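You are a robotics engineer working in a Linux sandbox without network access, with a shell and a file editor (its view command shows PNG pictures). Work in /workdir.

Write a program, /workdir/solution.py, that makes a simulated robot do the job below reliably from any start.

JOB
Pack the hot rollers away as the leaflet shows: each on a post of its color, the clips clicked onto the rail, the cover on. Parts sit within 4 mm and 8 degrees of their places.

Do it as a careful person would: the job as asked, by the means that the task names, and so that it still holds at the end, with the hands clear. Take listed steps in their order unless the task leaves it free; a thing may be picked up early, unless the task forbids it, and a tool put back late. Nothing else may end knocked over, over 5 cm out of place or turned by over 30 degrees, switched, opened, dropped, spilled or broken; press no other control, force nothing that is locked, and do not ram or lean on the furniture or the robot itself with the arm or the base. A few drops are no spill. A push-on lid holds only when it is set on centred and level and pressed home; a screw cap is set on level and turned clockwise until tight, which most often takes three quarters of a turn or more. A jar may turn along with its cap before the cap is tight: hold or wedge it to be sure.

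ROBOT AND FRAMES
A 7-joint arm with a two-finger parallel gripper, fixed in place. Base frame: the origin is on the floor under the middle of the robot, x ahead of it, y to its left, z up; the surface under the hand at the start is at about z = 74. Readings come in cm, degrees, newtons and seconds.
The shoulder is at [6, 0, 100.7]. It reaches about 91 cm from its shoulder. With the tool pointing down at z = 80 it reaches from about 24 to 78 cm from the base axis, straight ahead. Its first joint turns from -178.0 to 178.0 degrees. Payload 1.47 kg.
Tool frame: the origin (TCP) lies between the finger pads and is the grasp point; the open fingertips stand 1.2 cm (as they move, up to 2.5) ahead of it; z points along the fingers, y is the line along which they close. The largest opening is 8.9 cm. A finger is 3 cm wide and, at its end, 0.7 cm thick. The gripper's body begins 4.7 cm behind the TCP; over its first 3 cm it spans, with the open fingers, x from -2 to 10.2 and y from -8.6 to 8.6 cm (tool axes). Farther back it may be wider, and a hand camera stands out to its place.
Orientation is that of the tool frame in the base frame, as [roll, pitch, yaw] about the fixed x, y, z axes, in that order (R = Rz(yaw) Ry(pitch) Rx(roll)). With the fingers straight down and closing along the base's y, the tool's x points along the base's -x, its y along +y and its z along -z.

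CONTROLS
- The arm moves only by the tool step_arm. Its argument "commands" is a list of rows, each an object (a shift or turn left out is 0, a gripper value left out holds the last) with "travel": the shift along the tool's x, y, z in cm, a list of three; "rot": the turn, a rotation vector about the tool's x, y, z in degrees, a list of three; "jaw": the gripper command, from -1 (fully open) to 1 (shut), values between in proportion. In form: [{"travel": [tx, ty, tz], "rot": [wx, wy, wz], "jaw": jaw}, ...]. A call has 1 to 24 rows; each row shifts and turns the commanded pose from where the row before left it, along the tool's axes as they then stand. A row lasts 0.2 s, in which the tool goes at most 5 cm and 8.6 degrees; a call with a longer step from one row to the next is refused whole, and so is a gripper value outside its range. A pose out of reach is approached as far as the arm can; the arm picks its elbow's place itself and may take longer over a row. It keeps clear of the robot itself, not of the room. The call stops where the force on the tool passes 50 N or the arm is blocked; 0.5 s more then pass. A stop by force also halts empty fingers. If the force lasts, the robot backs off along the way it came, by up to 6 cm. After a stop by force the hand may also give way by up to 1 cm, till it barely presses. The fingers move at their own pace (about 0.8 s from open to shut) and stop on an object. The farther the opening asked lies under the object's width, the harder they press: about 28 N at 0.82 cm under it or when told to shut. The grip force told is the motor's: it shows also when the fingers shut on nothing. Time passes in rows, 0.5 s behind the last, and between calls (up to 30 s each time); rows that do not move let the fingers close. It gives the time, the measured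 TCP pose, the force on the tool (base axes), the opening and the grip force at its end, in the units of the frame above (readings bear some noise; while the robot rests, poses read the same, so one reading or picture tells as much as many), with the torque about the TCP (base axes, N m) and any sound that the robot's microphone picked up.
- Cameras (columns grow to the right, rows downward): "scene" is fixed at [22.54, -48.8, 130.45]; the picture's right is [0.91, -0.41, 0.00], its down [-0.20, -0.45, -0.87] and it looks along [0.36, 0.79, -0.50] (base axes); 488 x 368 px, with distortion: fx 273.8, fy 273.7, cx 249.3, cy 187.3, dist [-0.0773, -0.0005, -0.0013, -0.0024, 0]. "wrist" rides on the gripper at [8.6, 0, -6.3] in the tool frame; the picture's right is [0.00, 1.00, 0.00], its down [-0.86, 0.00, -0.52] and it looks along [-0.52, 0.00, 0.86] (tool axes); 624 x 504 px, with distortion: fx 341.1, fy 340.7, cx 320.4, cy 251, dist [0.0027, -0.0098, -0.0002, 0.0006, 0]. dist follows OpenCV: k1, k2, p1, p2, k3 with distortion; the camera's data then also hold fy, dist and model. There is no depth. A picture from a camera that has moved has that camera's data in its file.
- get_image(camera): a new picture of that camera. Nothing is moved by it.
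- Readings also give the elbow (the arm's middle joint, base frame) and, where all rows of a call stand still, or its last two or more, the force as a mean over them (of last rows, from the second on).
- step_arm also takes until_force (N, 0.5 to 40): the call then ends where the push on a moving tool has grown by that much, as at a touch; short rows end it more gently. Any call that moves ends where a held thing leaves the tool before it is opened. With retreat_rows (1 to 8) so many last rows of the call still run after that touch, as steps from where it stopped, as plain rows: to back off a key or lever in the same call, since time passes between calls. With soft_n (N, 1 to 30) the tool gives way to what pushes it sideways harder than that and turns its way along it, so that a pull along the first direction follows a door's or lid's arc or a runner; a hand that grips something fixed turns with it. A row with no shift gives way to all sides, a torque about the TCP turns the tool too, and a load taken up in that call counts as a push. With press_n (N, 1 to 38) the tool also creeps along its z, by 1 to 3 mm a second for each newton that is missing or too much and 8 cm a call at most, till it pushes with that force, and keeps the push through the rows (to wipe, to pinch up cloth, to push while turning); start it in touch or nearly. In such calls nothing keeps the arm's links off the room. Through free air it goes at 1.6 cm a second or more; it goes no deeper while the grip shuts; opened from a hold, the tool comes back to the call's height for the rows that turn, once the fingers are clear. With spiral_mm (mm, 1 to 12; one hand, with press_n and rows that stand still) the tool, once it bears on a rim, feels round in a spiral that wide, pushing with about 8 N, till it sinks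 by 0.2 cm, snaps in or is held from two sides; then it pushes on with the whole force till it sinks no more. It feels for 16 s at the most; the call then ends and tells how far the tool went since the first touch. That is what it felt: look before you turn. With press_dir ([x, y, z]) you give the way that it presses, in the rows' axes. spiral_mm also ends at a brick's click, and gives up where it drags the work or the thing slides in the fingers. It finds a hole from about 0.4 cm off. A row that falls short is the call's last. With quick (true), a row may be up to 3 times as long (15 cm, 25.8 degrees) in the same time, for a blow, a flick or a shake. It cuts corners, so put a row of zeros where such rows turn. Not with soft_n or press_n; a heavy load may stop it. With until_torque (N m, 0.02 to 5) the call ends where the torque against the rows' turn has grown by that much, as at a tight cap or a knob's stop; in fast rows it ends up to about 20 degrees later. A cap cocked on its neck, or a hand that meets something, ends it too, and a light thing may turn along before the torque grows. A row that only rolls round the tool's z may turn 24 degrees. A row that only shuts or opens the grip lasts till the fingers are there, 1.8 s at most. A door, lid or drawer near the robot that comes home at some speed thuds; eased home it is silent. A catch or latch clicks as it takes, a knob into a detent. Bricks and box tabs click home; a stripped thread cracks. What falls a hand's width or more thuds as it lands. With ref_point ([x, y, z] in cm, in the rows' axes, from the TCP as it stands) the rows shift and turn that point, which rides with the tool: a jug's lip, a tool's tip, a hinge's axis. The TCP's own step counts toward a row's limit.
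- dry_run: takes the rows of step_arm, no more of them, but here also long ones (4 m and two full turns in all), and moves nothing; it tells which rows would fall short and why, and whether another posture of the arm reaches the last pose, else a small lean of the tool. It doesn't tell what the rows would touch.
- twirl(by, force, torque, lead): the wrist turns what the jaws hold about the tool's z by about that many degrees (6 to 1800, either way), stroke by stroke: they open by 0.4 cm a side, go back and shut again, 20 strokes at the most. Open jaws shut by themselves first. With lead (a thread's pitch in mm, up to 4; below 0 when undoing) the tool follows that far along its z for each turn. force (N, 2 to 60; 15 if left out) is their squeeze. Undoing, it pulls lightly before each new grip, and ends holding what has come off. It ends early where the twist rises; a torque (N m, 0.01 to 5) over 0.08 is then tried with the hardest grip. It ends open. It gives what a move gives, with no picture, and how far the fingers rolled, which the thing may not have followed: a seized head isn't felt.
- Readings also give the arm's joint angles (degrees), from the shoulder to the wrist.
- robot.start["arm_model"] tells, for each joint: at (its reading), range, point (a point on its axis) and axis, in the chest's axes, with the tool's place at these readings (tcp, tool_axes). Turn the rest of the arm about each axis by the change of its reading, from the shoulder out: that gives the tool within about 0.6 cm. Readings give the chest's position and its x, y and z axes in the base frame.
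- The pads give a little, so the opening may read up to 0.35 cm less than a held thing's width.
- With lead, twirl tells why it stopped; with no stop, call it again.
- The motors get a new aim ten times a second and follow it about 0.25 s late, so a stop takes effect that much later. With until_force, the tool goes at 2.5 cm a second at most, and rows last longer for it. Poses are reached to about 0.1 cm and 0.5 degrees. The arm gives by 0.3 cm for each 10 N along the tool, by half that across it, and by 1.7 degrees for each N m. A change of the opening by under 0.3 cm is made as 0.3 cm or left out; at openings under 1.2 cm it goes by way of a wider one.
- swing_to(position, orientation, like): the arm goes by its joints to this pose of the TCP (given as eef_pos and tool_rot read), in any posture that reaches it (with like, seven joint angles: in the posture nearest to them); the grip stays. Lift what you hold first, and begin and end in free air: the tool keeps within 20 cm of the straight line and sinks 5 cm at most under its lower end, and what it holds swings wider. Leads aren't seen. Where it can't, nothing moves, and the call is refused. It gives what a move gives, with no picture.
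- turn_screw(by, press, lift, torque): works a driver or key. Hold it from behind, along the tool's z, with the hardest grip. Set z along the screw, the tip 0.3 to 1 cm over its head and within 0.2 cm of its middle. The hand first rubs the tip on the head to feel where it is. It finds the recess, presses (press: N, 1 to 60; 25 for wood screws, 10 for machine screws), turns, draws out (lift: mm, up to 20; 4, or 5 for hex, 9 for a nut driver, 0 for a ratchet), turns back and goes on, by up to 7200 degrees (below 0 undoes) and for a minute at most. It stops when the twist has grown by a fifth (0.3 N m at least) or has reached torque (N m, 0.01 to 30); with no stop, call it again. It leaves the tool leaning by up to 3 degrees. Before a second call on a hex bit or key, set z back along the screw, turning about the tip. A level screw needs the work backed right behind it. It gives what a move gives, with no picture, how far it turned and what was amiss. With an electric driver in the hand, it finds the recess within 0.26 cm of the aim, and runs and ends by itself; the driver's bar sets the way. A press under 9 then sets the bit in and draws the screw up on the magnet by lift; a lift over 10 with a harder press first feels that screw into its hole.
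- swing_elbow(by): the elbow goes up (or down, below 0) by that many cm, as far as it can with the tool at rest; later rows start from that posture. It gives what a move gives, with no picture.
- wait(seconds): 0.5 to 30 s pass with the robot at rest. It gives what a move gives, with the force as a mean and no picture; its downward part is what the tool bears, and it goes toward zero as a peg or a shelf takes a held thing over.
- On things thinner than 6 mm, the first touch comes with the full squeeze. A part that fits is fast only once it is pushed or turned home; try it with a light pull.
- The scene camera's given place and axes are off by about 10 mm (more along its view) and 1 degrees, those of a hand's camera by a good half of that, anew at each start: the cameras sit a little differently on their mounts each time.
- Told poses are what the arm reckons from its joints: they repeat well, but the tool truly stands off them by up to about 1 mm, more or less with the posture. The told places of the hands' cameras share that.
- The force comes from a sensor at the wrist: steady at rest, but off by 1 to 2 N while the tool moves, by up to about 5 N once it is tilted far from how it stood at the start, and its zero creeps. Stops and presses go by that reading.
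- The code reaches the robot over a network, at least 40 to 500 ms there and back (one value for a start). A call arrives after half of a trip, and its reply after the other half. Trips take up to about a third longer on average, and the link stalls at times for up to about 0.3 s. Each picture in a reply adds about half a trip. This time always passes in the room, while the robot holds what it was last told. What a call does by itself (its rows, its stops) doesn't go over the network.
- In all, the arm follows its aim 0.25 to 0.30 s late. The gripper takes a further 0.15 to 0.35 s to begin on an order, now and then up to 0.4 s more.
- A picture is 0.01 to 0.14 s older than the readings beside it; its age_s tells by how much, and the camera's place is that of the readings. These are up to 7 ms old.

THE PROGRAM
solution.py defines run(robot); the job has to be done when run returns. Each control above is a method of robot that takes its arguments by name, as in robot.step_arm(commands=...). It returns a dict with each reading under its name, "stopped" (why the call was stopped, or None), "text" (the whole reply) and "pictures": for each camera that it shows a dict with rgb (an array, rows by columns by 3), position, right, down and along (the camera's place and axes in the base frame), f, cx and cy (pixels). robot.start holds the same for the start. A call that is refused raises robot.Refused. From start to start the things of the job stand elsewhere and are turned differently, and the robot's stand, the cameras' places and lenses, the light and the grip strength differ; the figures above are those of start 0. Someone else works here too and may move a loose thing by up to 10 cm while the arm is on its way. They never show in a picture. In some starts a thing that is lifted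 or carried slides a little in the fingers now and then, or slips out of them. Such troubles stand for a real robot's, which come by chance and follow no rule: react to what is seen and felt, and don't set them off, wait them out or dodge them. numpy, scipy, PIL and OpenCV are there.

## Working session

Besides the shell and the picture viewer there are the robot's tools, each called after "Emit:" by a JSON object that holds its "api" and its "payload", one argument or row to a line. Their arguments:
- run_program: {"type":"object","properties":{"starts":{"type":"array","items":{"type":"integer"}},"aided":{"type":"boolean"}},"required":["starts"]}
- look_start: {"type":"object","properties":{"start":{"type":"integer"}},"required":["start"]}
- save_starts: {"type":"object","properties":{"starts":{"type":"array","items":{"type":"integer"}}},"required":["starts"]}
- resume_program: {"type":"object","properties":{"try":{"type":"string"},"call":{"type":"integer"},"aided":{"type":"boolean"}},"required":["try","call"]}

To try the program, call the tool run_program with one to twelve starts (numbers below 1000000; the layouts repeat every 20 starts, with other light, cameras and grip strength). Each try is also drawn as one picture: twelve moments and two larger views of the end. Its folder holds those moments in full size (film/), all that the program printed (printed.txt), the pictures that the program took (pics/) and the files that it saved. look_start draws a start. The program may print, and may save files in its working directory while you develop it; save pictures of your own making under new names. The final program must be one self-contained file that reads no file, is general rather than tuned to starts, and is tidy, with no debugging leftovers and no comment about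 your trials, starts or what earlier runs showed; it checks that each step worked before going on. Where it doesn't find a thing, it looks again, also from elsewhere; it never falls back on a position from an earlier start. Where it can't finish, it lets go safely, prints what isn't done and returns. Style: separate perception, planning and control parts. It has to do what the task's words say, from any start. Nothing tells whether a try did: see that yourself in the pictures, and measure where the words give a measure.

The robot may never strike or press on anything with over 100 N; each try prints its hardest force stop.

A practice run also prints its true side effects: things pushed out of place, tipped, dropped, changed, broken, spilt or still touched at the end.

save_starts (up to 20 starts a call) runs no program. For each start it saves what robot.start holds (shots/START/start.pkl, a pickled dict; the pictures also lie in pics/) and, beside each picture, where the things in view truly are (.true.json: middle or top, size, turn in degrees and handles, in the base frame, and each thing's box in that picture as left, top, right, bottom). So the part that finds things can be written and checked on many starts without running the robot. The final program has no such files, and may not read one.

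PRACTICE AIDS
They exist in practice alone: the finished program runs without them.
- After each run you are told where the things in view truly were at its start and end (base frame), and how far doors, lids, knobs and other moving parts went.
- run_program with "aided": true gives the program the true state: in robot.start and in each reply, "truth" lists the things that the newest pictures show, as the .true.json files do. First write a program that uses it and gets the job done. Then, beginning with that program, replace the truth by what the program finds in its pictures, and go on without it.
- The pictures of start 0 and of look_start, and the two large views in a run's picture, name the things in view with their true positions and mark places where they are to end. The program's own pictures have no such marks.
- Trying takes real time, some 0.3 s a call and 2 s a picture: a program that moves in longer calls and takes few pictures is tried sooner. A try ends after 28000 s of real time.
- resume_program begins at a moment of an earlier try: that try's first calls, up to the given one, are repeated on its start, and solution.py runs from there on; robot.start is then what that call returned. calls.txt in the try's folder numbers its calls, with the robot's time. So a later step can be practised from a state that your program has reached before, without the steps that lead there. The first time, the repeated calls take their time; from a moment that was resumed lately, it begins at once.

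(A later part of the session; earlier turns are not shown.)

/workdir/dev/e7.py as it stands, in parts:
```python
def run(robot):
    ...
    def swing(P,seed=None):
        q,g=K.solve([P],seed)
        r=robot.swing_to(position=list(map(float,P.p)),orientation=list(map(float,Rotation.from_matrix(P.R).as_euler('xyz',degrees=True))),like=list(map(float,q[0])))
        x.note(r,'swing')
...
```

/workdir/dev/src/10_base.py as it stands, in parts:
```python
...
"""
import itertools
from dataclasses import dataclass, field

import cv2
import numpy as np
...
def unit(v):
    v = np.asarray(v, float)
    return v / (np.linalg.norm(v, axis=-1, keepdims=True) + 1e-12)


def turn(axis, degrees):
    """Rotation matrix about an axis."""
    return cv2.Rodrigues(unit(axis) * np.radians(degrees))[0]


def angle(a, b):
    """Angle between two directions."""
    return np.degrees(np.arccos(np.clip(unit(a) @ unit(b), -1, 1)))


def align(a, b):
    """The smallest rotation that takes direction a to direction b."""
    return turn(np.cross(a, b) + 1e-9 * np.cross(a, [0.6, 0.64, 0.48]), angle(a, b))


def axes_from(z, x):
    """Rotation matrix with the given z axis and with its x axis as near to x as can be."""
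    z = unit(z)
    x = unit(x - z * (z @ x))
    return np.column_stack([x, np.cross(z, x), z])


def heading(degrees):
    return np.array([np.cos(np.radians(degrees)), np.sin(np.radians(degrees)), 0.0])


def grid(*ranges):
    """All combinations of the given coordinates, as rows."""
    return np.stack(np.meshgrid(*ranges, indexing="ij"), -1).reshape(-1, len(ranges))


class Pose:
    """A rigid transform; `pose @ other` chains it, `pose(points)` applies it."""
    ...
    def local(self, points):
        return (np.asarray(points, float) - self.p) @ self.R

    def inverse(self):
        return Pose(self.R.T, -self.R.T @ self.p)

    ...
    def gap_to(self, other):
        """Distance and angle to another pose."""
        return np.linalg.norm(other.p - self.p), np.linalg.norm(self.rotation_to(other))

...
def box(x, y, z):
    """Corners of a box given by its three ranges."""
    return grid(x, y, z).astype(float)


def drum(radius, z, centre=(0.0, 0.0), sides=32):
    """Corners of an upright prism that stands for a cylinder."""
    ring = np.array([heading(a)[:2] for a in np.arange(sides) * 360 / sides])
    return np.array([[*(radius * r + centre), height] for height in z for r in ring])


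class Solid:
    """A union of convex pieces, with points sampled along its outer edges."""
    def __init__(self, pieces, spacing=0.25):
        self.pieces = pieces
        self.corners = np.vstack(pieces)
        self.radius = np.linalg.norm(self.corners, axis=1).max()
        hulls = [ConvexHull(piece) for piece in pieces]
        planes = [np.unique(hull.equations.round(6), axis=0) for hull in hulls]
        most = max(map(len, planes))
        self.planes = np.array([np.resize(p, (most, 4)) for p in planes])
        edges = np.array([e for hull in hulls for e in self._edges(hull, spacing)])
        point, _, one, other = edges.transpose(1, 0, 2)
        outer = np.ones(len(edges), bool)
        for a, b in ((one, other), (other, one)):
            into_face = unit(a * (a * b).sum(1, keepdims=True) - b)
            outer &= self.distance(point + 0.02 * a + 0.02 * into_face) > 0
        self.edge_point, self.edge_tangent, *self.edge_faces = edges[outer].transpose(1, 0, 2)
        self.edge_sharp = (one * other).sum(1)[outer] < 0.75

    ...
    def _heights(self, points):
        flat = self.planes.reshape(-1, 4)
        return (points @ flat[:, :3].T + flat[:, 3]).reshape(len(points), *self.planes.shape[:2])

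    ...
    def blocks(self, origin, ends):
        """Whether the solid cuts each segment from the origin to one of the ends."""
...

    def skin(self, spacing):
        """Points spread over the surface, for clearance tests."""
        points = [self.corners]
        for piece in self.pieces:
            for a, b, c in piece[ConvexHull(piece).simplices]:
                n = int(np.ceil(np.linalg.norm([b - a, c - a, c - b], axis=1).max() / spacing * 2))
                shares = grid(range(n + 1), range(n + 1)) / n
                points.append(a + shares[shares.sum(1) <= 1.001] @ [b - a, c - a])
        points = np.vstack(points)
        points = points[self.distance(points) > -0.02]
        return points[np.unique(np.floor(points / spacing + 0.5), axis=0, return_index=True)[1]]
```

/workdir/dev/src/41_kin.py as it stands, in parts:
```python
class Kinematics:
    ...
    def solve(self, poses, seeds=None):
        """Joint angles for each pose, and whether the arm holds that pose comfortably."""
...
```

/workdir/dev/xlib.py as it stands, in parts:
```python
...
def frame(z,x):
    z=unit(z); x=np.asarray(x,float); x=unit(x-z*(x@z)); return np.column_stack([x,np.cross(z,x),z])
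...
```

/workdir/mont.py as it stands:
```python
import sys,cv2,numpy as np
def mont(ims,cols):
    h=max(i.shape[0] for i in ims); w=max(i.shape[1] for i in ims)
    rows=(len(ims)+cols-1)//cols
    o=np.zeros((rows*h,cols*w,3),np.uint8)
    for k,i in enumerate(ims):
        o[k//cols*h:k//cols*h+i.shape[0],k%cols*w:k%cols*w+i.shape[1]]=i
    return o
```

View /workdir/v/a.png

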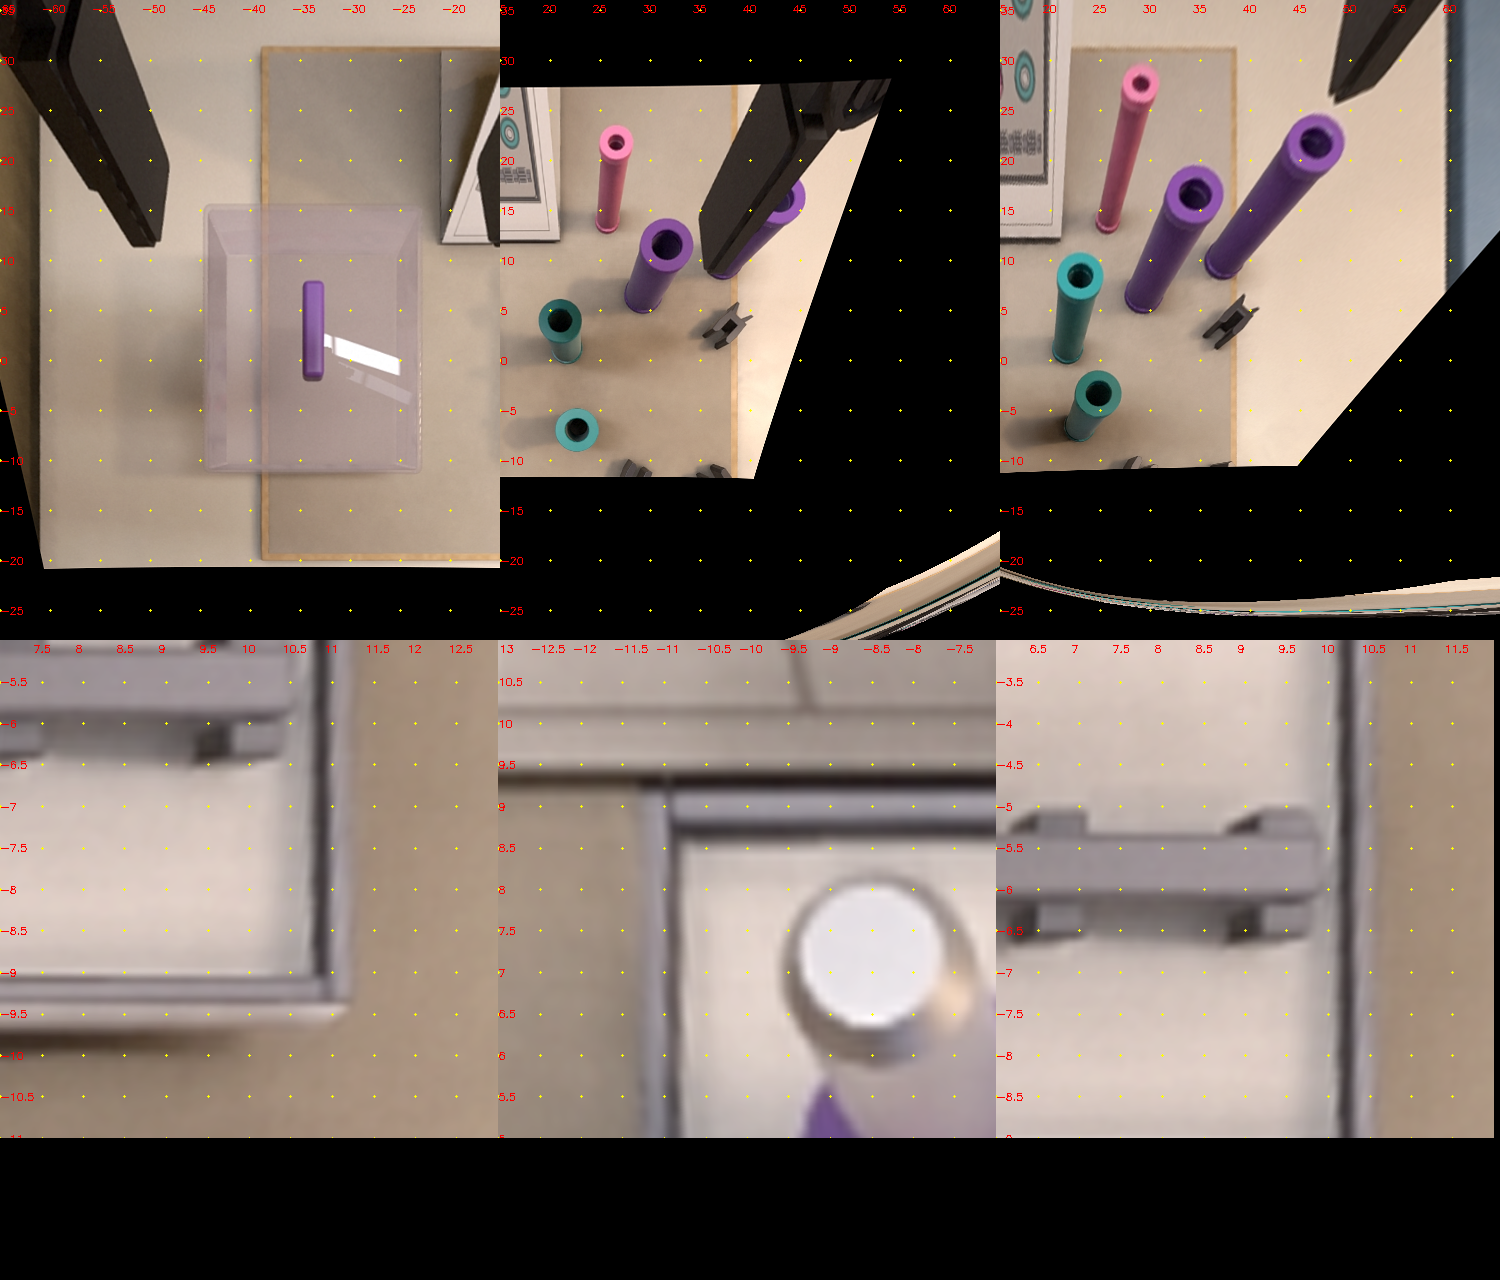

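```bash
cd /workdir; df -h . | tail -1
python - <<'EOF'
import re
s=open('dev/src/10_base.py').read()
s=s.replace("import itertools\nfrom dataclasses import dataclass, field\n","import itertools\nfrom dataclasses import dataclass, field\nfrom functools import lru_cache\n")
s=s.replace('''def grid(*ranges):''','''def dome(count):
    """Directions spread evenly over the upper half of a sphere, from the top down."""
    height = 1 - np.arange(count) / count
    return np.array([np.sqrt(1 - h * h) * heading(137.508 * i) + h * Z for i, h in enumerate(height)])


def grid(*ranges):''')
s=s.replace('''def drum(''','''def prism(x, profile):
    """Corners of a (y, z) profile drawn out along x."""
    return np.array([[end, y, z] for end in x for y, z in profile], float)


def mirrored(*pieces):
    """The pieces together with their mirror images in y."""
    return [piece * [1, side, 1] for piece in pieces for side in (1, -1)]


def drum(''')
s=s.replace('''        self.radius = np.linalg.norm(self.corners, axis=1).max()
''','''        self.low, self.high = self.corners.min(0), self.corners.max(0)
''')
s=s.replace('''    def skin(self, spacing):''','''    def edges_seen(self, eye, inner):
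        """Edge samples in view of the eye: their numbers, which of them are on the outline,
        and the direction across each that points away from the solid."""
        one, other = (((eye - self.edge_point) * face).sum(1) > 0 for face in self.edge_faces)
        index = np.flatnonzero((one != other) | (inner & one & other & self.edge_sharp))
        point, out = self.edge_point[index], unit(sum(self.edge_faces)[index])
        across = unit(np.cross(self.edge_tangent[index], eye - point))
        across *= np.sign((across * out).sum(1, keepdims=True) + 1e-9)
        outline = (one != other)[index] & ~self.blocks(eye, 2 * (point + 0.08 * across) - eye)
        keep = (outline | inner) & ~self.blocks(eye, point + 0.02 * out)
        return index[keep], outline[keep], across[keep]

    def filling(self, spacing):
        """Points spread through the inside."""
        points = grid(*(np.linspace(a, b, 2 * max(2, round((b - a) / spacing)) + 1)[1::2]
                        for a, b in zip(self.low, self.high)))
        return points[self.distance(points) < 0]

    def skin(self, spacing):''')
s=s.replace("""self.planes.shape[:2])""","""self.planes.shape[:2])""")
open('dev/src/10_base.py','w').write(s)
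EOF
cat > dev/src/20_product.py <<'EOF'


# ======================================================================================
# Product data: the set, the bench and the hand
# ======================================================================================
# The heater's frame has its origin on the board under the heater's middle, x along the rail
# and y toward the leaflet. The bench is described in the frame in which the heater is found.

BOARD_HEIGHT = 74.9
DECK = 3.55
RAIL_Y = -5.7
POSTS = {"purple roller": [(-1.2, 4.93), (-7.4, 4.93)],
         "teal roller": [(7.4, 4.9), (7.4, -0.5)],
         "pink roller": [(2.2, -0.66), (-2.8, -0.66), (-7.8, -0.66)]}
POST_RADIUS = {"purple roller": 0.97, "teal roller": 0.75, "pink roller": 0.5}
DISC_RADIUS = {"purple roller": 2.065, "teal roller": 1.705, "pink roller": 1.38}

HEATER = Solid(
    [box((-11.6, 11.6), (-9.6, 9.6), (0, DECK - 0.1)),
     box((-10, 10), (RAIL_Y - 0.4, RAIL_Y + 0.4), (DECK, 5.75)),
     *mirrored(box((-11.3, 11.3), (8.98, 9.3), (DECK, 4.0))),
     *(box((x - 0.17, x + 0.17), (-9.3, 9.3), (DECK, 4.0)) for x in (-11.13, 11.13)),
     *(box((x - 0.35, x + 0.35), (RAIL_Y - 0.8, RAIL_Y + 0.8), (DECK, 4.9))
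       for x in np.arange(-9.8, 10, 2.8)),
     *(drum(POST_RADIUS[name] + 0.05, (DECK, 8.4), place, 10)
       for name, places in POSTS.items() for place in places)], spacing=5)
FLOOR = Solid([box((-62, 62), (-24, 48), (-8, -0.9)), box((-38.8, 38.8), (-20, 31.5), (-0.9, 0))],
              spacing=50)
BACKDROP = Solid([prism((-21.2, 21.2), [(11.7, 0), (26.8, 26.8), (31.5, 26.8), (31.5, 0)]),
                  box((-90, -62), (-120, 70), (-70, 90)), box((-90, 90), (48, 70), (-70, 90))],
                 spacing=50)


@dataclass
class Grip:
    """A way to hold a part: the tool's pose in the part's frame."""
    pose: Pose
    width: float
    cost: float
    seats: bool


@dataclass(eq=False)
class Kind:
    """A kind of part. In its own frame it stands as it does when packed."""
    name: str
    body: Solid            # the room it takes
    mark: Solid            # what the camera sees of it
    hue: tuple             # direction of its colour in (red - green, blue - green); None: dark
    attitudes: np.ndarray  # rotations among which its own is searched
    twins: list            # rotations that leave it as it is
    grips: list
    seats: list            # its places, in the heater's frame
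    hover: float           # height over a seat from which it goes straight down
    retries: list          # shifts in the seat's frame to try when it does not go in
    clicks: bool = False
    skin: np.ndarray = field(init=False)
    sketches: tuple = field(init=False, default=None)

    def __post_init__(self):
        self.skin = self.body.skin(max(0.6, (self.body.high - self.body.low).max() / 18))


def finger_reach(opening):
    """How far the fingertips stand ahead of the tool's origin; they swing on a linkage."""
    return np.sqrt(5.5 ** 2 - (opening / 2 - 0.9) ** 2) - 3.0


class Hand:
    """The gripper with its camera at a given opening, in the tool's frame."""

    PAD = 1.5  # half the width of a finger

    def __init__(self, opening):
        y, tip, pad = opening / 2, finger_reach(opening), self.PAD
        bulge = 5.5 + 0.35 * opening
        fingers = mirrored(box((-pad, pad), (y, y + 1.35), (tip - 3.9, tip)))
        links = mirrored(prism((-pad, pad), [(y, tip - 3.9), (y + 1.35, tip - 3.9), (bulge, -6.5),
                                             (y + 3.2, tip - 5.7), (bulge, -9.5), (y, -9.5)]))
        rest = [np.vstack([box((-2.5, 2.5), (-4, 4), [-4.7]), box((-3.8, 3.8), (-5, 5), (-9, -15))]),
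                box((-5.8, -3.3), (-3.5, 3.5), (-12, -6.8)), drum(4.3, (-27, -15), sides=10),
                np.array([[x, side, z] for side in (-2.3, 2.3) for x, z in
                          [(10.4, -5.0), (11.3, -7.4), (6.8, -7.2), (3, -11), (3, -15)]])]
        self.front = Solid(fingers + links, spacing=5)
        parts = [(self.front.skin(0.6), 0.1), (Solid(rest, spacing=5).skin(1.4), 0.6)]
        self.points = np.vstack([points for points, _ in parts])
        self.margins = np.concatenate([np.full(len(points), margin) for points, margin in parts])

    @staticmethod
    @lru_cache(maxsize=None)
    def _of_millimetres(millimetres):
        return Hand(millimetres / 10)

    @classmethod
    def at(cls, opening):
        return cls._of_millimetres(round(10 * min(max(opening, 0), 8.9)))


def grip_fan(side, width, leans, centre, depth, floors, seat_lean, cost=0.0):
    """Grips that close along `side` and lean about it by the given angles.

    The fingertips pass `depth` beyond the height `centre`, but keep their corners off the
    surfaces that the part may rest on: floors = (under its flank, under its foot).
    """
    flank = np.cross(side, Z)
    grips = []
    for lean, lying, short in itertools.product(leans, (False, True), (0.0, 0.35)):
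        sin, cos = np.sin(np.radians(lean)), np.cos(np.radians(lean))
        out, up = -depth * abs(sin), max(centre - depth * cos, floors[1] + Hand.PAD * abs(sin))
        if lying:
            if floors[0] is None or not 25 < abs(lean) < 155:
                continue
            out = max(out, floors[0] + Hand.PAD * abs(cos))
        back = sin * flank + cos * Z
        tip = out * np.sign(sin) * flank + up * Z
        pose = Pose(axes_from(-back, np.cross(back, side)),
                    tip + (finger_reach(width) + short) * back)
        grips.append(Grip(pose, width, cost + min(abs(lean), 45) / 30 + 0.2 * lying + 3 * short,
                          abs(lean) <= seat_lean))
    return grips


def both_ways(*angles):
    return sorted({sign * a for a in angles for sign in (1, -1)})


def ring(radius, count):
    return [radius * heading(a) for a in np.arange(count) * 360 / count]


def roller(name, radius, hue):
    body = Solid([drum(radius - 0.13, (-3.1, 3.1)), drum(radius, (2.8, 3.1)),
                  drum(radius, (-3.1, -2.8))], spacing=0.35)
    axes = [*dome(110), *ring(1, 36)[:18]]
    return Kind(name, body, body, hue, np.array([align(Z, axis) for axis in axes]),
                [turn(X, flip) @ turn(Z, a) for flip in (0, 180) for a in range(0, 360, 15)],
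                grip_fan(Y, 2 * radius - 0.12, both_ways(0, 15, 30, 40, 50, 60, 90), 1.7, 1.1,
                         (0.25 - radius, -2.8), seat_lean=40),
                [Pose(p=(*place, DECK + 3.1)) for place in POSTS[name]],
                hover=7.5, retries=ring(0.4, 6))


def clip():
    jaw = [prism((-0.9, 0.9), [(0.68, -1.77), (1.02, -1.77), (1.12, -0.85), (0.6, -0.85),
                               (0.46, -1.5)]),
           prism((-0.9, 0.9), [(1.12, -0.85), (1.0, 0.03), (0.5, 0.03), (0.6, -0.85)])]
    wing = prism((-0.7, 0.7), [(0.25, 0.66), (0.68, 0.66), (1.0, 1.8), (0.75, 1.8)])
    body = Solid([box((-0.9, 0.9), (-1.0, 1.0), (0.03, 0.66)), *mirrored(*jaw, wing)], spacing=0.2)
    axes = [*dome(75), *-dome(75), *ring(1, 30)]
    attitudes = [axes_from(axis, Z + 0.01 * X) @ turn(Z, a) for axis in axes for a in range(0, 180, 18)]
    leans = both_ways(0, 10, 20, 30, 35, 45, 55, 60, 75, 90, 105, 120, 135, 150, 165, 180)
    return Kind("clip", body, body, None, np.array(attitudes), [np.eye(3), turn(Z, 180)],
                grip_fan(Y, 2.2, leans, 0, 0.55, (-0.7, -1.55), seat_lean=20)
                + grip_fan(X, 1.8, leans, 0, 0.55, (-0.9, -1.55), seat_lean=-1, cost=0.3),
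                [Pose(p=(x, RAIL_Y, 5.8)) for x in np.linspace(-8.4, 8.4, 7)],
                hover=6.0, retries=[*ring(0.2, 2), *ring(0.4, 4)], clicks=True)


def cover():
    """Its frame lies in the middle of the handle, the one part that is not clear."""
    half = np.array([3.4, 0.75, 1.25])
    handle = np.vstack([box(*np.outer(half - 0.3, (-1, 1))) + 0.3 * unit(d)
                        for d in grid(*[(-1, 0, 1)] * 3) if d.any()])
    shell = box((-10.8, 10.8), (-8.8, 8.8), (-8.55, -1.25))
    leans = both_ways(0, 10, 20, 30, 40, 45, 50, 55)
    return Kind("cover", Solid([shell, box(*np.outer(half, (-1, 1)))], spacing=5), Solid([handle]),
                PURPLE.hue, np.array([turn(Z, a) for a in range(0, 180, 6)]),
                [np.eye(3), turn(Z, 180)],
                grip_fan(Y, 1.5, leans, 0, 1.0, (None, -0.95), seat_lean=45)
                + grip_fan(X, 6.8, leans, 0, 1.0, (None, -0.95), seat_lean=-1, cost=1.5),
                [Pose(p=(0, 0, DECK + 8.55))], hover=8.0, retries=ring(0.35, 8))


PURPLE = roller("purple roller", 1.87, (0.42, 0.91))
TEAL = roller("teal roller", 1.52, (-1.0, -0.05))
PINK = roller("pink roller", 1.2, (0.92, 0.39))
CLIP = clip()
COVER = cover()
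ROLLERS = [PURPLE, TEAL, PINK]
LEAFLET_ORDER = [*ROLLERS, CLIP, COVER]
DISCS = [(kind, Solid([drum(DISC_RADIUS[kind.name], (DECK - 0.01, DECK), place)
                       for place in POSTS[kind.name]], spacing=0.35)) for kind in ROLLERS]
DISC_CENTRES = np.array([(*place, DECK) for kind in ROLLERS for place in POSTS[kind.name]])


@dataclass(eq=False)
class Thing:
    kind: Kind
    pose: Pose
    setbacks: int = 0


class Scene:
    """What is known of the bench: where the heater is, what is loose and what is packed."""

    def __init__(self, heater):
        self.bench = self.heater = heater
        self.loose = []
        self.packed = {}  # (kind, seat number) -> pose in the heater's frame

    def free_seats(self, kind):
        return [number for number in range(len(kind.seats)) if (kind, number) not in self.packed]

    def solids(self, without=None):
        """Every obstacle, with its pose."""
        return [(FLOOR, self.bench), (BACKDROP, self.bench), (HEATER, self.heater),
                *((kind.body, self.heater @ pose) for (kind, _), pose in self.packed.items()),
                *((thing.kind.body, thing.pose) for thing in self.loose if thing is not without)]

    def screens(self, without=None):
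        """Everything that may hide a part from the camera, with its pose."""
        return [(COVER.mark if solid is COVER.body else solid, pose)
                for solid, pose in self.solids(without)[1:]]


def distance_to(solids, points, limit=4.0):
    """Distance of each point from the nearest of the solids, up to the limit."""
    distance = np.full(len(points), limit)
    for solid, pose in solids:
        low, high = (bound(pose(box(*zip(solid.low, solid.high))), axis=0) for bound in (np.min, np.max))
        near = np.flatnonzero(points[:, 2] < high[2] + limit)
        near = near[((points[near] > low - limit) & (points[near] < high + limit)).all(1)]
        if len(near):
            distance[near] = np.minimum(distance[near], solid.distance(pose.local(points[near])))
    return distance


def hidden_by(solids, eye, points):
    """Whether one of the solids stands between the eye and each point."""
    hidden = np.zeros(len(points), bool)
    rays = unit(points - eye)
    for solid, pose in solids:
        middle = pose((solid.low + solid.high) / 2) - eye
        miss = np.linalg.norm(np.cross(rays, middle), axis=1)
        near = np.flatnonzero(~hidden & (miss < np.linalg.norm(solid.high - solid.low) / 2))
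        if len(near):
            hidden[near] = solid.blocks(pose.local(eye), pose.local(points[near]))
    return hidden
EOF
cat > dev/src/30_perception.py <<'EOF'


# ======================================================================================
# Perception
# ======================================================================================

class Picture:
    """A white-balanced picture with its camera, and the hand if that is in front of it."""

    def __init__(self, shot, mount=Pose(), hand=()):
        u, _, v = np.linalg.svd(np.column_stack([shot["right"], shot["down"], shot["along"]]))
        self.told = Pose(u @ v, shot["position"])
        self.camera = self.told @ mount
        self.hand = list(hand)
        self.focal = np.array([shot["f"], shot.get("fy", shot["f"])])
        self.middle = np.array([shot["cx"], shot["cy"]])
        self.lens = shot.get("dist", [0.0] * 5)
        rgb = np.asarray(shot["rgb"], np.float32)
        self.size = np.array(rgb.shape[1::-1])
        pixels = rgb[::4, ::4].reshape(-1, 3)
        pixels = pixels[pixels.max(1) < 252]
        palest = pixels[pixels.min(1) >= np.percentile(pixels.min(1), 75)]
        self.rgb = rgb / np.median(palest, axis=0)
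        self._shades, self._shares = {}, {}

    def project(self, points, camera=None):
        """Pixel positions of points; those beside or behind the camera fall far outside."""
        x, y, z = np.moveaxis((camera or self.camera).local(points), -1, 0)
        ahead = z > 0.6 * np.hypot(x, y)
        x, y = (np.where(ahead, c / np.where(ahead, z, 1), 1.5) for c in (x, y))
        k1, k2, p1, p2, k3 = self.lens
        r = x * x + y * y
        gain = 1 + r * (k1 + r * (k2 + r * k3))
        return self.middle + self.focal * np.stack(
            [x * gain + 2 * p1 * x * y + p2 * (r + 2 * x * x),
             y * gain + p1 * (r + 2 * y * y) + 2 * p2 * x * y], -1)

    def frames(self, pixels, border=2):
        return ((pixels > border) & (pixels < self.size - 1 - border)).all(-1)

    def shows(self, points, screens=()):
        """Whether each point is in the frame with nothing in front of it."""
        shown = self.frames(self.project(points))
        shown[shown] = ~hidden_by([*self.hand, *screens], self.camera.p, points[shown])
        return shown

    def shade(self, hue):
        """An image, linear in the colours, that rises toward the hue (or toward the dark)."""
        if hue not in self._shades:
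            weights = [-1 / 3] * 3 if hue is None else [hue[0], -hue[0] - hue[1], hue[1]]
            self._shades[hue] = cv2.GaussianBlur(self.rgb @ np.float32(weights), (0, 0), 0.7)
        return self._shades[hue]

    def share(self, hue):
        """How surely each pixel has the hue (or is dark and grey), from 0 to 1."""
        if hue not in self._shares:
            red, green, blue = cv2.split(cv2.GaussianBlur(self.rgb, (0, 0), 1.0))
            light = np.maximum(np.maximum(red, green), blue)
            a, b = (red - green) / (light + 0.1), (blue - green) / (light + 0.1)
            if hue is None:
                around = cv2.morphologyEx(cv2.blur(light, (9, 9)), cv2.MORPH_CLOSE, np.ones((75, 75)))
                share = np.minimum((0.8 - light / (around + 0.02)) / 0.22, (0.27 - np.hypot(a, b)) / 0.08)
            else:
                share = (a * hue[0] + b * hue[1] - 1.5 * np.abs(a * hue[1] - b * hue[0]) - 0.05) / 0.1
            self._shares[hue] = np.clip(share, 0, 1)
        return self._shares[hue]

    def edge_scale(self, hue, pixels):
        """The step in shade, over two pixels, that counts as a clear edge at these places."""
        if hue is None:
            return 0.015 - 0.16 * sample(self.shade(None), pixels)
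        return np.full(pixels.shape[:-1], 0.06)


def sample(image, pixels):
    return ndimage.map_coordinates(image, [pixels[..., 1], pixels[..., 0]], order=1, mode="nearest")


def match_edges(picture, hue, solid, pose, screens, reach):
    """Looks across each visible edge of the solid, up to `reach` pixels, for its trace.

    Gives the edge points, the pixels per cm by which a shift of each moves it across its edge,
    the pixels by which it should move, and how clear the trace is (0 to 1).
    """
    camera = picture.camera
    index, outline, across = solid.edges_seen(pose.local(camera.p), inner=hue is None)
    points = pose(solid.edge_point[index])
    shown = picture.shows(points + 0.15 * unit(camera.p - points), screens)
    points, outline, across = points[shown], outline[shown, None], across[shown] @ pose.R.T
    pixels = picture.project(points)
    slopes = np.stack([picture.project(points + 0.01 * axis) - pixels for axis in (X, Y, Z)], -1) / 0.01
    along = unit((slopes @ (solid.edge_tangent[index[shown]] @ pose.R.T)[:, :, None])[:, :, 0])
    normal = along[:, ::-1] * [1, -1]
    pull = (normal[:, :, None] * slopes).sum(1)
    outward = np.sign((pull * across).sum(1, keepdims=True))
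    normal, pull = normal * outward, pull * outward

    offsets = np.arange(-reach - 1, reach + 1.1, 0.5)
    line = pixels[:, None] + offsets[:, None] * normal[:, None]
    shade = picture.shade(hue)
    profile = sample(shade, line)
    step, line, offsets = profile[:, :-4] - profile[:, 4:], line[:, 2:-2], offsets[2:-2]
    if hue is None:
        step = np.where(outline, np.maximum(step, -0.4 * step), np.abs(step))
    step = step - 0.5 * np.abs(sample(shade, line + along[:, None]) - sample(shade, line - along[:, None]))
    clear = step / picture.edge_scale(hue, line)
    best = (np.minimum(clear, 1 + 0.2 * clear) * np.exp(-0.4 * (offsets / reach) ** 2)).argmax(1)[:, None]
    peak = np.take_along_axis(step, best, 1)
    weight = np.clip(step - 0.6 * peak, 0, None) * (np.abs(offsets - offsets[best]) < 1.6) + 1e-12
    strength = np.clip(np.take_along_axis(clear, best, 1)[:, 0], 0, 1)
    return points, pull, weight @ offsets / weight.sum(1), strength


@dataclass
class Fit:
    pose: Pose
    score: float  # share of the visible edges that have a trace where they should
    count: int    # visible edge samples


def fit_edges(marks, pose, pictures, screens, spread, axes=np.eye(3), reaches=(5, 3, 2, 2)):
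    """Moves a pose till the edges of its marks, (hue, solid) pairs, lie on their traces.

    `spread` is how far the given pose may be off, along and about each of the axes.
    """
    def matches(reach):
        found = [match_edges(picture, hue, solid, pose, screens, reach)
                 for picture in pictures for hue, solid in marks]
        return (np.concatenate(column) for column in zip(*found))

    stiffness = np.diag((1.5 / np.array([*spread[:3], *np.radians(spread[3:])])) ** 2)
    moved = np.zeros(6)
    for reach in reaches:
        points, pull, offset, strength = matches(reach)
        J = np.hstack([pull @ axes, np.cross(points - pose.p, pull) @ axes])
        step = np.zeros(6)
        for scale in (reach, 0.5 * reach, 0.3 * reach):
            weighted = J.T * strength / (1 + ((offset - J @ step) / scale) ** 2)
            step = np.linalg.solve(weighted @ J + stiffness, weighted @ offset - stiffness @ moved)
        moved += step
        pose = Pose(cv2.Rodrigues(axes @ step[3:])[0] @ pose.R, pose.p + axes @ step[:3])
    _, _, offset, strength = matches(2)
    return Fit(pose, (strength / (1 + (offset / 1.3) ** 4)).sum() / max(len(offset), 1), len(offset))


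# ---- the heater and the camera's mount ----

DISC_MARKS = [(kind.hue, discs) for kind, discs in DISCS]


def spot_heater(picture):
    """The heater's rough pose from the pattern of its coloured discs, with a score up to 1."""
    cell, pad = 0.4, 32
    xs, ys = np.arange(-45, 95, cell), np.arange(-85, 95, cell)
    pixels = picture.project(grid(xs, ys, [BOARD_HEIGHT + DECK])).reshape(len(xs), len(ys), 2)
    framed = picture.frames(pixels)

    def plan(image, blur):
        return np.pad(cv2.GaussianBlur(sample(image, pixels) * framed, (0, 0), blur), pad)

    plans = {kind: np.minimum(plan(picture.share(kind.hue), 2.0) / 0.5, 1) for kind in ROLLERS}
    coloured = plan(np.max([picture.share(kind.hue) for kind in ROLLERS], axis=0), 1.5)
    blanks = [(3, 4.9), (4.6, 2), (0, -3.6), (-5.3, -3.6), (5, -3.6), (-10.3, 1.6), (10.6, 2.2), (3, 8)]
    probes = [(plans[kind], place) for kind in ROLLERS for place in POSTS[kind.name]]
    probes += [(-0.5 * coloured, place) for place in blanks]
    best = (-np.inf, None)
    for yaw in range(0, 360, 5):
        total = 0
        for image, place in probes:
            i, j = pad + np.round(turn(Z, yaw)[:2, :2] @ place / cell).astype(int)
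            total = total + image[i:i + len(xs), j:j + len(ys)]
        i, j = np.unravel_index(total.argmax(), total.shape)
        if total[i, j] / 7 > best[0]:
            best = (total[i, j] / 7, Pose(turn(Z, yaw), (xs[i], ys[j], BOARD_HEIGHT)))
    return best


def fit_heater(scene, pictures, start=None, reaches=(6, 3, 2)):
    """The heater's place on the board, from the edges of its discs."""
    start = start or scene.heater
    shift = start @ scene.heater.inverse()
    screens = [(HEATER, start), *((kind.mark, shift @ scene.heater @ pose)
                                  for (kind, _), pose in scene.packed.items())]
    return fit_edges(DISC_MARKS, start, pictures, screens, (0.5, 0.5, 0.03, 0.01, 0.01, 2), reaches=reaches)


def calibrate(pictures):
    """The hand camera's true place on its mount, and the heater's pose, from several views."""
    views = []
    for picture in pictures:
        pose = spot_heater(picture)[1]
        fit = fit_edges(DISC_MARKS, pose, [picture], [(HEATER, pose)], (1, 1, 1, 2, 2, 4),
                        reaches=(10, 6, 4))
        fit = fit_edges(DISC_MARKS, fit.pose, [picture], [(HEATER, fit.pose)], (1, 1, 1, 2, 2, 4))
        if fit.score > 0.7 and fit.count > 100:
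            views.append((picture, fit.pose))
    if len(views) < 4:
        return None
    first = views[0][1]

    def unpack(x):
        return (Pose(cv2.Rodrigues(np.radians(x[3:6]))[0], x[:3]),
                Pose(turn(Z, x[9]) @ axes_from(Z, first.R[:, 0]), first.p + x[6:9]))

    def misfit(x):
        mount, heater = unpack(x)
        return np.concatenate([0.1 * x[:6], *(
            (picture.project(heater(DISC_CENTRES), picture.told @ mount)
             - picture.project(pose(DISC_CENTRES))).ravel() for picture, pose in views)])

    solution = least_squares(misfit, np.zeros(10), loss="soft_l1", f_scale=0.5)
    return unpack(solution.x) if np.percentile(np.abs(solution.fun), 80) < 1.0 else None


# ---- parts ----

SKETCH_VIEWS = np.vstack([dome(200), -dome(200)])
BINS = 16


def sketches_of(kind, count=56):
    """For each direction of view: points of the visible edges, their normals and outline flags."""
    if kind.sketches is None:
        rows = []
        for direction in SKETCH_VIEWS:
            index, outline, across = kind.mark.edges_seen(25 * direction, inner=kind.hue is None)
            pick = np.linspace(0, len(index) - 1, count).astype(int)
            rows.append((kind.mark.edge_point[index[pick]], across[pick], outline[pick]))
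        kind.sketches = tuple(map(np.array, zip(*rows)))
    return kind.sketches


def sketch_scores(kind, centre, shifts, picture):
    """How well each attitude of the kind, at each shift from the centre, fits the picture."""
    per_cm, half = 8.0, 48
    ray = centre - picture.camera.p
    plane = axes_from(ray, picture.camera.R[:, 0])
    ticks = (np.arange(2 * half) - half) / per_cm
    pixels = picture.project(centre + grid(ticks, ticks) @ plane[:, :2].T).reshape(2 * half, -1, 2)
    zoom = picture.focal[0] / np.linalg.norm(ray) / per_cm
    shade = sample(cv2.GaussianBlur(picture.shade(kind.hue), (0, 0), 0.3 * zoom), pixels)
    slope = 2 * np.array(np.gradient(shade)) / picture.edge_scale(kind.hue, pixels)
    maps = []
    for x, y, _ in ring(1, BINS):
        response = x * slope[0] + y * slope[1] - np.abs(x * slope[1] - y * slope[0])
        maps.append(cv2.blur(cv2.dilate(np.float32(np.clip(response / 1.3, 0, 1)), np.ones((2, 2))), (2, 2),
                             anchor=(0, 0)))
    maps = np.array(maps)
    reverse = np.roll(maps, BINS // 2, axis=0)
    maps = np.concatenate([0.7 * np.maximum(maps, reverse),
                           np.maximum(maps, 0.4 * reverse * (kind.hue is None))])

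    view = ((-unit(ray) @ kind.attitudes) @ SKETCH_VIEWS.T).argmax(1)
    points, normals, outline = (part[view] for part in sketches_of(kind))
    to_plane = kind.attitudes.transpose(0, 2, 1) @ plane
    points, normals = points @ to_plane, normals @ to_plane
    cells = half + per_cm * points[..., :2] / (1 + points[..., 2:] / np.linalg.norm(ray))
    layer = np.round(np.arctan2(normals[..., 1], normals[..., 0]) / (2 * np.pi) * BINS) % BINS + BINS * outline
    flat = ((layer * 2 * half + np.round(cells[..., 0])) * 2 * half + np.round(cells[..., 1])).astype(np.int32)
    moves, back = np.unique(np.round(per_cm * shifts @ plane[:, :2]) @ [2 * half, 1], return_inverse=True)
    scores = [np.take(maps, flat + int(move), mode="clip").mean(1) for move in moves]
    return np.array(scores)[back]


def good_views(kind, pose, pictures, screens, most=4):
    """The nearest pictures that show most of a part."""
    points = pose(kind.mark.filling(0.9)) + 0.2 * Z
    shown = [(picture.shows(points, screens).mean(), picture) for picture in pictures]
    ranked = sorted((np.linalg.norm(picture.camera.p - pose.p) / share, i)
                    for i, (share, picture) in enumerate(shown) if share > 0.55)
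    return [pictures[i] for _, i in ranked[:most]]


def fit_part(kind, pose, pictures, screens, reaches=(5, 3, 2, 2)):
    lean = 0.5 if kind is COVER else 15
    return fit_edges([(kind.hue, kind.mark)], pose, pictures, screens, (1, 1, 1, lean, lean, 15),
                     reaches=reaches)


def squared(kind, pose):
    """Of the poses that a round part has at once, the one with its x axis steepest."""
    if kind not in ROLLERS:
        return pose
    axis = pose.R[:, 2] * (1 if pose.R[2, 2] >= 0 else -1)
    return Pose(axes_from(axis, X if axis[2] > 0.99 else Z), pose.p)


def locate(kind, rough, pictures, screens):
    """Searches near a rough pose, over all attitudes, for a part of the kind."""
    pictures = good_views(kind, rough, pictures, screens)
    if len(pictures) < 2:
        return None
    ticks = np.linspace(-0.9, 0.9, 9)
    shifts = grid(ticks, ticks, ticks)
    shifts = shifts[np.linalg.norm(shifts, axis=1) < 1]
    scores = sum(sketch_scores(kind, rough.p, shifts, picture) for picture in pictures)
    fits, tried = [], []
    for number in np.argsort(-scores.max(0))[:60]:
        pose = Pose(kind.attitudes[number], rough.p + shifts[scores[:, number].argmax()])
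        if all(attitude_gap(kind, pose, other) > 25 for other in tried):
            tried.append(pose)
            fits.append(fit_part(kind, pose, pictures, screens, reaches=(4, 3, 2)))
        if len(fits) == (6 if kind is CLIP else 2):
            break
    fit = fit_part(kind, max(fits, key=lambda fit: fit.score).pose, pictures, screens, reaches=(3, 2, 2))
    fit.pose = squared(kind, fit.pose)
    return fit


def attitude_gap(kind, one, other):
    """The angle between two poses of a part, leaving out turns that do not change it."""
    if kind in ROLLERS:
        between = angle(one.R[:, 2], other.R[:, 2])
        return min(between, 180 - between)
    return min(one.gap_to(other @ Pose(twin))[1] for twin in kind.twins)


def convincing(kind, fit):
    return fit is not None and fit.count >= 25 and fit.score > (0.45 if kind is CLIP else 0.55)


def track(scene, thing, pictures):
    """Corrects the pose of a known thing. False if the pictures show that it has gone."""
    screens = scene.screens(without=thing)
    pictures = good_views(thing.kind, thing.pose, pictures, screens)
    if len(pictures) < 2:
        return True
    fit = fit_part(thing.kind, thing.pose, pictures, screens)
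    if convincing(thing.kind, fit):
        thing.pose = squared(thing.kind, fit.pose)
    return convincing(thing.kind, fit)


def scan(scene, pictures, low, high):
    """Brings the loose things in a rectangle of the bench up to date with the pictures."""
    for thing in list(scene.loose):
        place = scene.bench.local(thing.pose.p)[:2]
        if (place > low).all() and (place < high).all() and not track(scene, thing, pictures):
            scene.loose.remove(thing)
    cell = 0.5
    ticks = [np.arange(a, b, cell) for a, b in zip((*low, -0.65), (*high, 14))]
    shape, corner = tuple(map(len, ticks)), np.array([t[0] for t in ticks])
    voxels = scene.bench(grid(*ticks))
    votes = {kind.hue: np.zeros(len(voxels), np.float32) for kind in LEAFLET_ORDER}
    for picture in pictures:
        pixels = picture.project(voxels)
        framed = np.flatnonzero(picture.frames(pixels))
        column, row = np.round(pixels[framed]).astype(int).T
        for hue, total in votes.items():
            total[framed] += picture.share(hue)[row, column]

    for kind in (COVER, *ROLLERS, CLIP):
        if not scene.free_seats(kind):
            continue
        index = np.flatnonzero(votes[kind.hue] > 1.2)
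        index = index[distance_to(scene.solids()[:1] + scene.screens(), voxels[index], 0.5) > 0.15]
        seen, agreed = np.zeros((2, len(index)))
        for picture in pictures:
            shown = picture.shows(voxels[index], scene.screens())
            seen += shown
            agreed += shown * sample(picture.share(kind.hue), picture.project(voxels[index]))
        filled = np.zeros(len(voxels), np.float32)
        filled[index] = agreed / np.maximum(seen + 0.2, 2.6)
        filled = filled.reshape(shape) ** 2
        add_parts(scene, kind, pictures, filled, corner, cell)


def add_parts(scene, kind, pictures, filled, corner, cell):
    """Adds to the scene the parts of a kind that account for the filled cells of a volume."""
    centres = np.argwhere(cv2.blur(filled, (3, 3)) > 0.25)
    if kind is COVER:
        centres = centres[corner[2] + cell * centres[:, 2] > 7.5]
    attitudes = kind.attitudes[::max(1, len(kind.attitudes) // 60)]
    inside = kind.mark.filling(0.8) @ (scene.bench.R.T @ attitudes).transpose(0, 2, 1)
    pad = 9
    filled = np.pad(filled, pad)
    strides = np.array(filled.strides) // filled.itemsize
    fullness = np.array([np.take(filled, ((centres + pad) @ strides)[:, None] + offsets).mean(1)
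                         for offsets in np.round(inside / cell).astype(int) @ strides])
    best, merit = fullness.argmax(0), fullness.max(0)
    centres = scene.bench(corner + cell * centres)
    misses = 0
    while misses < 5 and len(merit) and merit.max() > (0.25 if kind is CLIP else 0.4):
        rough = Pose(attitudes[best[merit.argmax()]], centres[merit.argmax()])
        merit[np.linalg.norm(centres - rough.p, axis=1) < 1.5] = 0
        fit = locate(kind, rough, pictures, scene.screens())
        if convincing(kind, fit) and distance_to(scene.solids(), fit.pose(kind.skin)).min() > -0.45:
            scene.loose.append(Thing(kind, fit.pose))
            merit[kind.mark.distance(fit.pose.local(centres)) < 0.9] = 0
        else:
            misses += 1


def fit_held(kind, hold, tool, picture):
    """Where a part sits in the hand: the pads leave it free only to slide and turn between them."""
    def attempt(start):
        return fit_edges([(kind.hue, kind.mark)], tool @ start, [picture], [],
                         (0.3, 0.06, 0.3, 1.5, 8, 1.5), axes=tool.R, reaches=(8, 5, 3, 2, 2))

    fit = attempt(hold)
    if fit.score < 0.6:
        starts = [Pose(turn(Y, lean), (x, 0, z)) @ hold
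                  for x, z, lean in grid((-0.4, 0, 0.4), (-0.4, 0, 0.5, 1.0), (-12, 0, 12))]
        fit = max([fit, *map(attempt, starts)],
                  key=lambda fit: fit.score - 0.05 * np.linalg.norm(tool.local(fit.pose.p) - hold.p))
    fit.pose = tool.inverse() @ fit.pose
    return fit
EOF
cat > dev/lib.py <<'EOF'
import glob,pickle,time,sys,os,json
sys.path.insert(0,'/workdir')
from mont import mont
_src=''.join(open(f).read() for f in sorted(glob.glob('/workdir/dev/src/*.py')))
open('/tmp/_sol.py','w').write(_src)
exec(compile(_src,'/tmp/_sol.py','exec'))
np.set_printoptions(suppress=True,precision=2,linewidth=160)
def draw(pic,items,centre=None,half=60,zoom=4,gam=.7):
    im=(255*np.clip(pic.rgb/1.15,0,1)**gam).astype(np.uint8)[...,::-1]
    o=np.zeros(2)
    if centre is not None:
        o=np.round(pic.project(centre))-half; im=cv2.warpAffine(im,np.float32([[1,0,-o[0]],[0,1,-o[1]]]),(2*half,2*half))
    im=cv2.resize(im,None,fx=zoom,fy=zoom,interpolation=cv2.INTER_CUBIC)
    for solid,pose,inner in items:
        i,ol,_=solid.edges_seen(pose.local(pic.camera.p),inner); p=pose(solid.edge_point[i]); ok=pic.shows(p+.15*unit(pic.camera.p-p))
        for u,l in zip(pic.project(p)[ok],ol[ok]):
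            u=np.round((u-o+.5)*zoom-.5).astype(int); cv2.circle(im,(int(u[0]),int(u[1])),1 if zoom>1 else 0,(0,255,0) if l else (0,255,255),-1)
    return im
EOF
cat > /tmp/t1.py <<'EOF'
import time;t=time.time()
exec(open('dev/lib.py').read()); print('import',time.time()-t)
t=time.time(); h=Hand.at(3); print(len(h.points),time.time()-t, [(k.name,len(k.skin),len(k.mark.edge_point),len(k.grips),len(k.attitudes),len(k.mark.filling(.8))) for k in LEAFLET_ORDER])
for s in range(20):
    st=pickle.load(open(f'shots/{s}/start.pkl','rb')); o=[]
    for c in ('scene','wrist'):
        t=time.time(); sc,p=spot_heater(Picture(st['pictures'][c])); o.append('%.2f %s %4.0f'%(sc,p.p[:2],np.degrees(np.arctan2(p.R[1,0],p.R[0,0]))))
    print(s,*o,'%.1f'%(time.time()-t),sep=' | ')
EOF
python /tmp/t1.py
```

```text
/dev/vda        252G  1.6G   80G   2% /
import 0.9461503028869629
1589 0.036316871643066406 [('purple roller', 306, 704, 46, 128, 168), ('teal roller', 202, 704, 46, 128, 96), ('pink roller', 186, 704, 46, 128, 40), ('clip', 112, 276, 212, 1800, 18), ('cover', 927, 540, 60, 30, 48)]
0 | 0.86 [54.2 32.6]  -90 | 0.56 [67.8  9.8]  125 | 0.1
1 | 0.83 [59.8 31.4]  -90 | 1.00 [60.2 30.6]  -90 | 0.1
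2 | 1.00 [ 45.  -17.8]  -90 | 1.00 [ 44.6 -19. ]  -90 | 0.1
3 | 1.00 [55.  46.2]  -90 | 1.00 [53.  46.6]  -85 | 0.1
4 | 1.00 [19. 49.]    0 | 0.97 [19.4 48.6]   -5 | 0.1
5 | 1.00 [19.8 49. ]    0 | 0.71 [18.2 49.4]    0 | 0.1
6 | 1.00 [23.8 49.4]    0 | 1.00 [23.8 49. ]    0 | 0.1
7 | 1.00 [32.6 43. ]  -45 | 0.43 [58.6 17.8] -155 | 0.1
8 | 1.00 [60.6 39. ]  -90 | 0.97 [59.8 39.4]  -90 | 0.1
9 | 1.00 [18.6 49. ]    0 | 1.00 [19.  48.2]   -5 | 0.1
10 | 0.57 [31.4 53.8]  120 | 0.43 [35.  31.8]  175 | 0.1
11 | 1.00 [27.  56.6]  -45 | 0.95 [27.4 56.6]  -45 | 0.1
12 | 1.00 [54.6 47.8]  -90 | 0.90 [54.2 47.4]  -85 | 0.1
13 | 1.00 [58.2 41. ]  -90 | 0.88 [57.4 40.2]  -95 | 0.1
14 | 1.00 [55.  46.6]  -90 | 1.00 [53.4 45.8]  -90 | 0.1
15 | 1.00 [28.6 55. ]  -45 | 1.00 [27. 57.]  -45 | 0.1
16 | 1.00 [35. 49.]  -45 | 0.45 [53.8 20.2]  -75 | 0.1
17 | 1.00 [ 42.6 -21.4]  -90 | 1.00 [ 44.6 -17.8]  -90 | 0.1
18 | 0.99 [21.  50.6]    0 | 0.41 [53.  41.4]  -90 | 0.1
19 | 1.00 [60.2 41.4]  -90 | 0.43 [53.  16.2] -125 | 0.1
```

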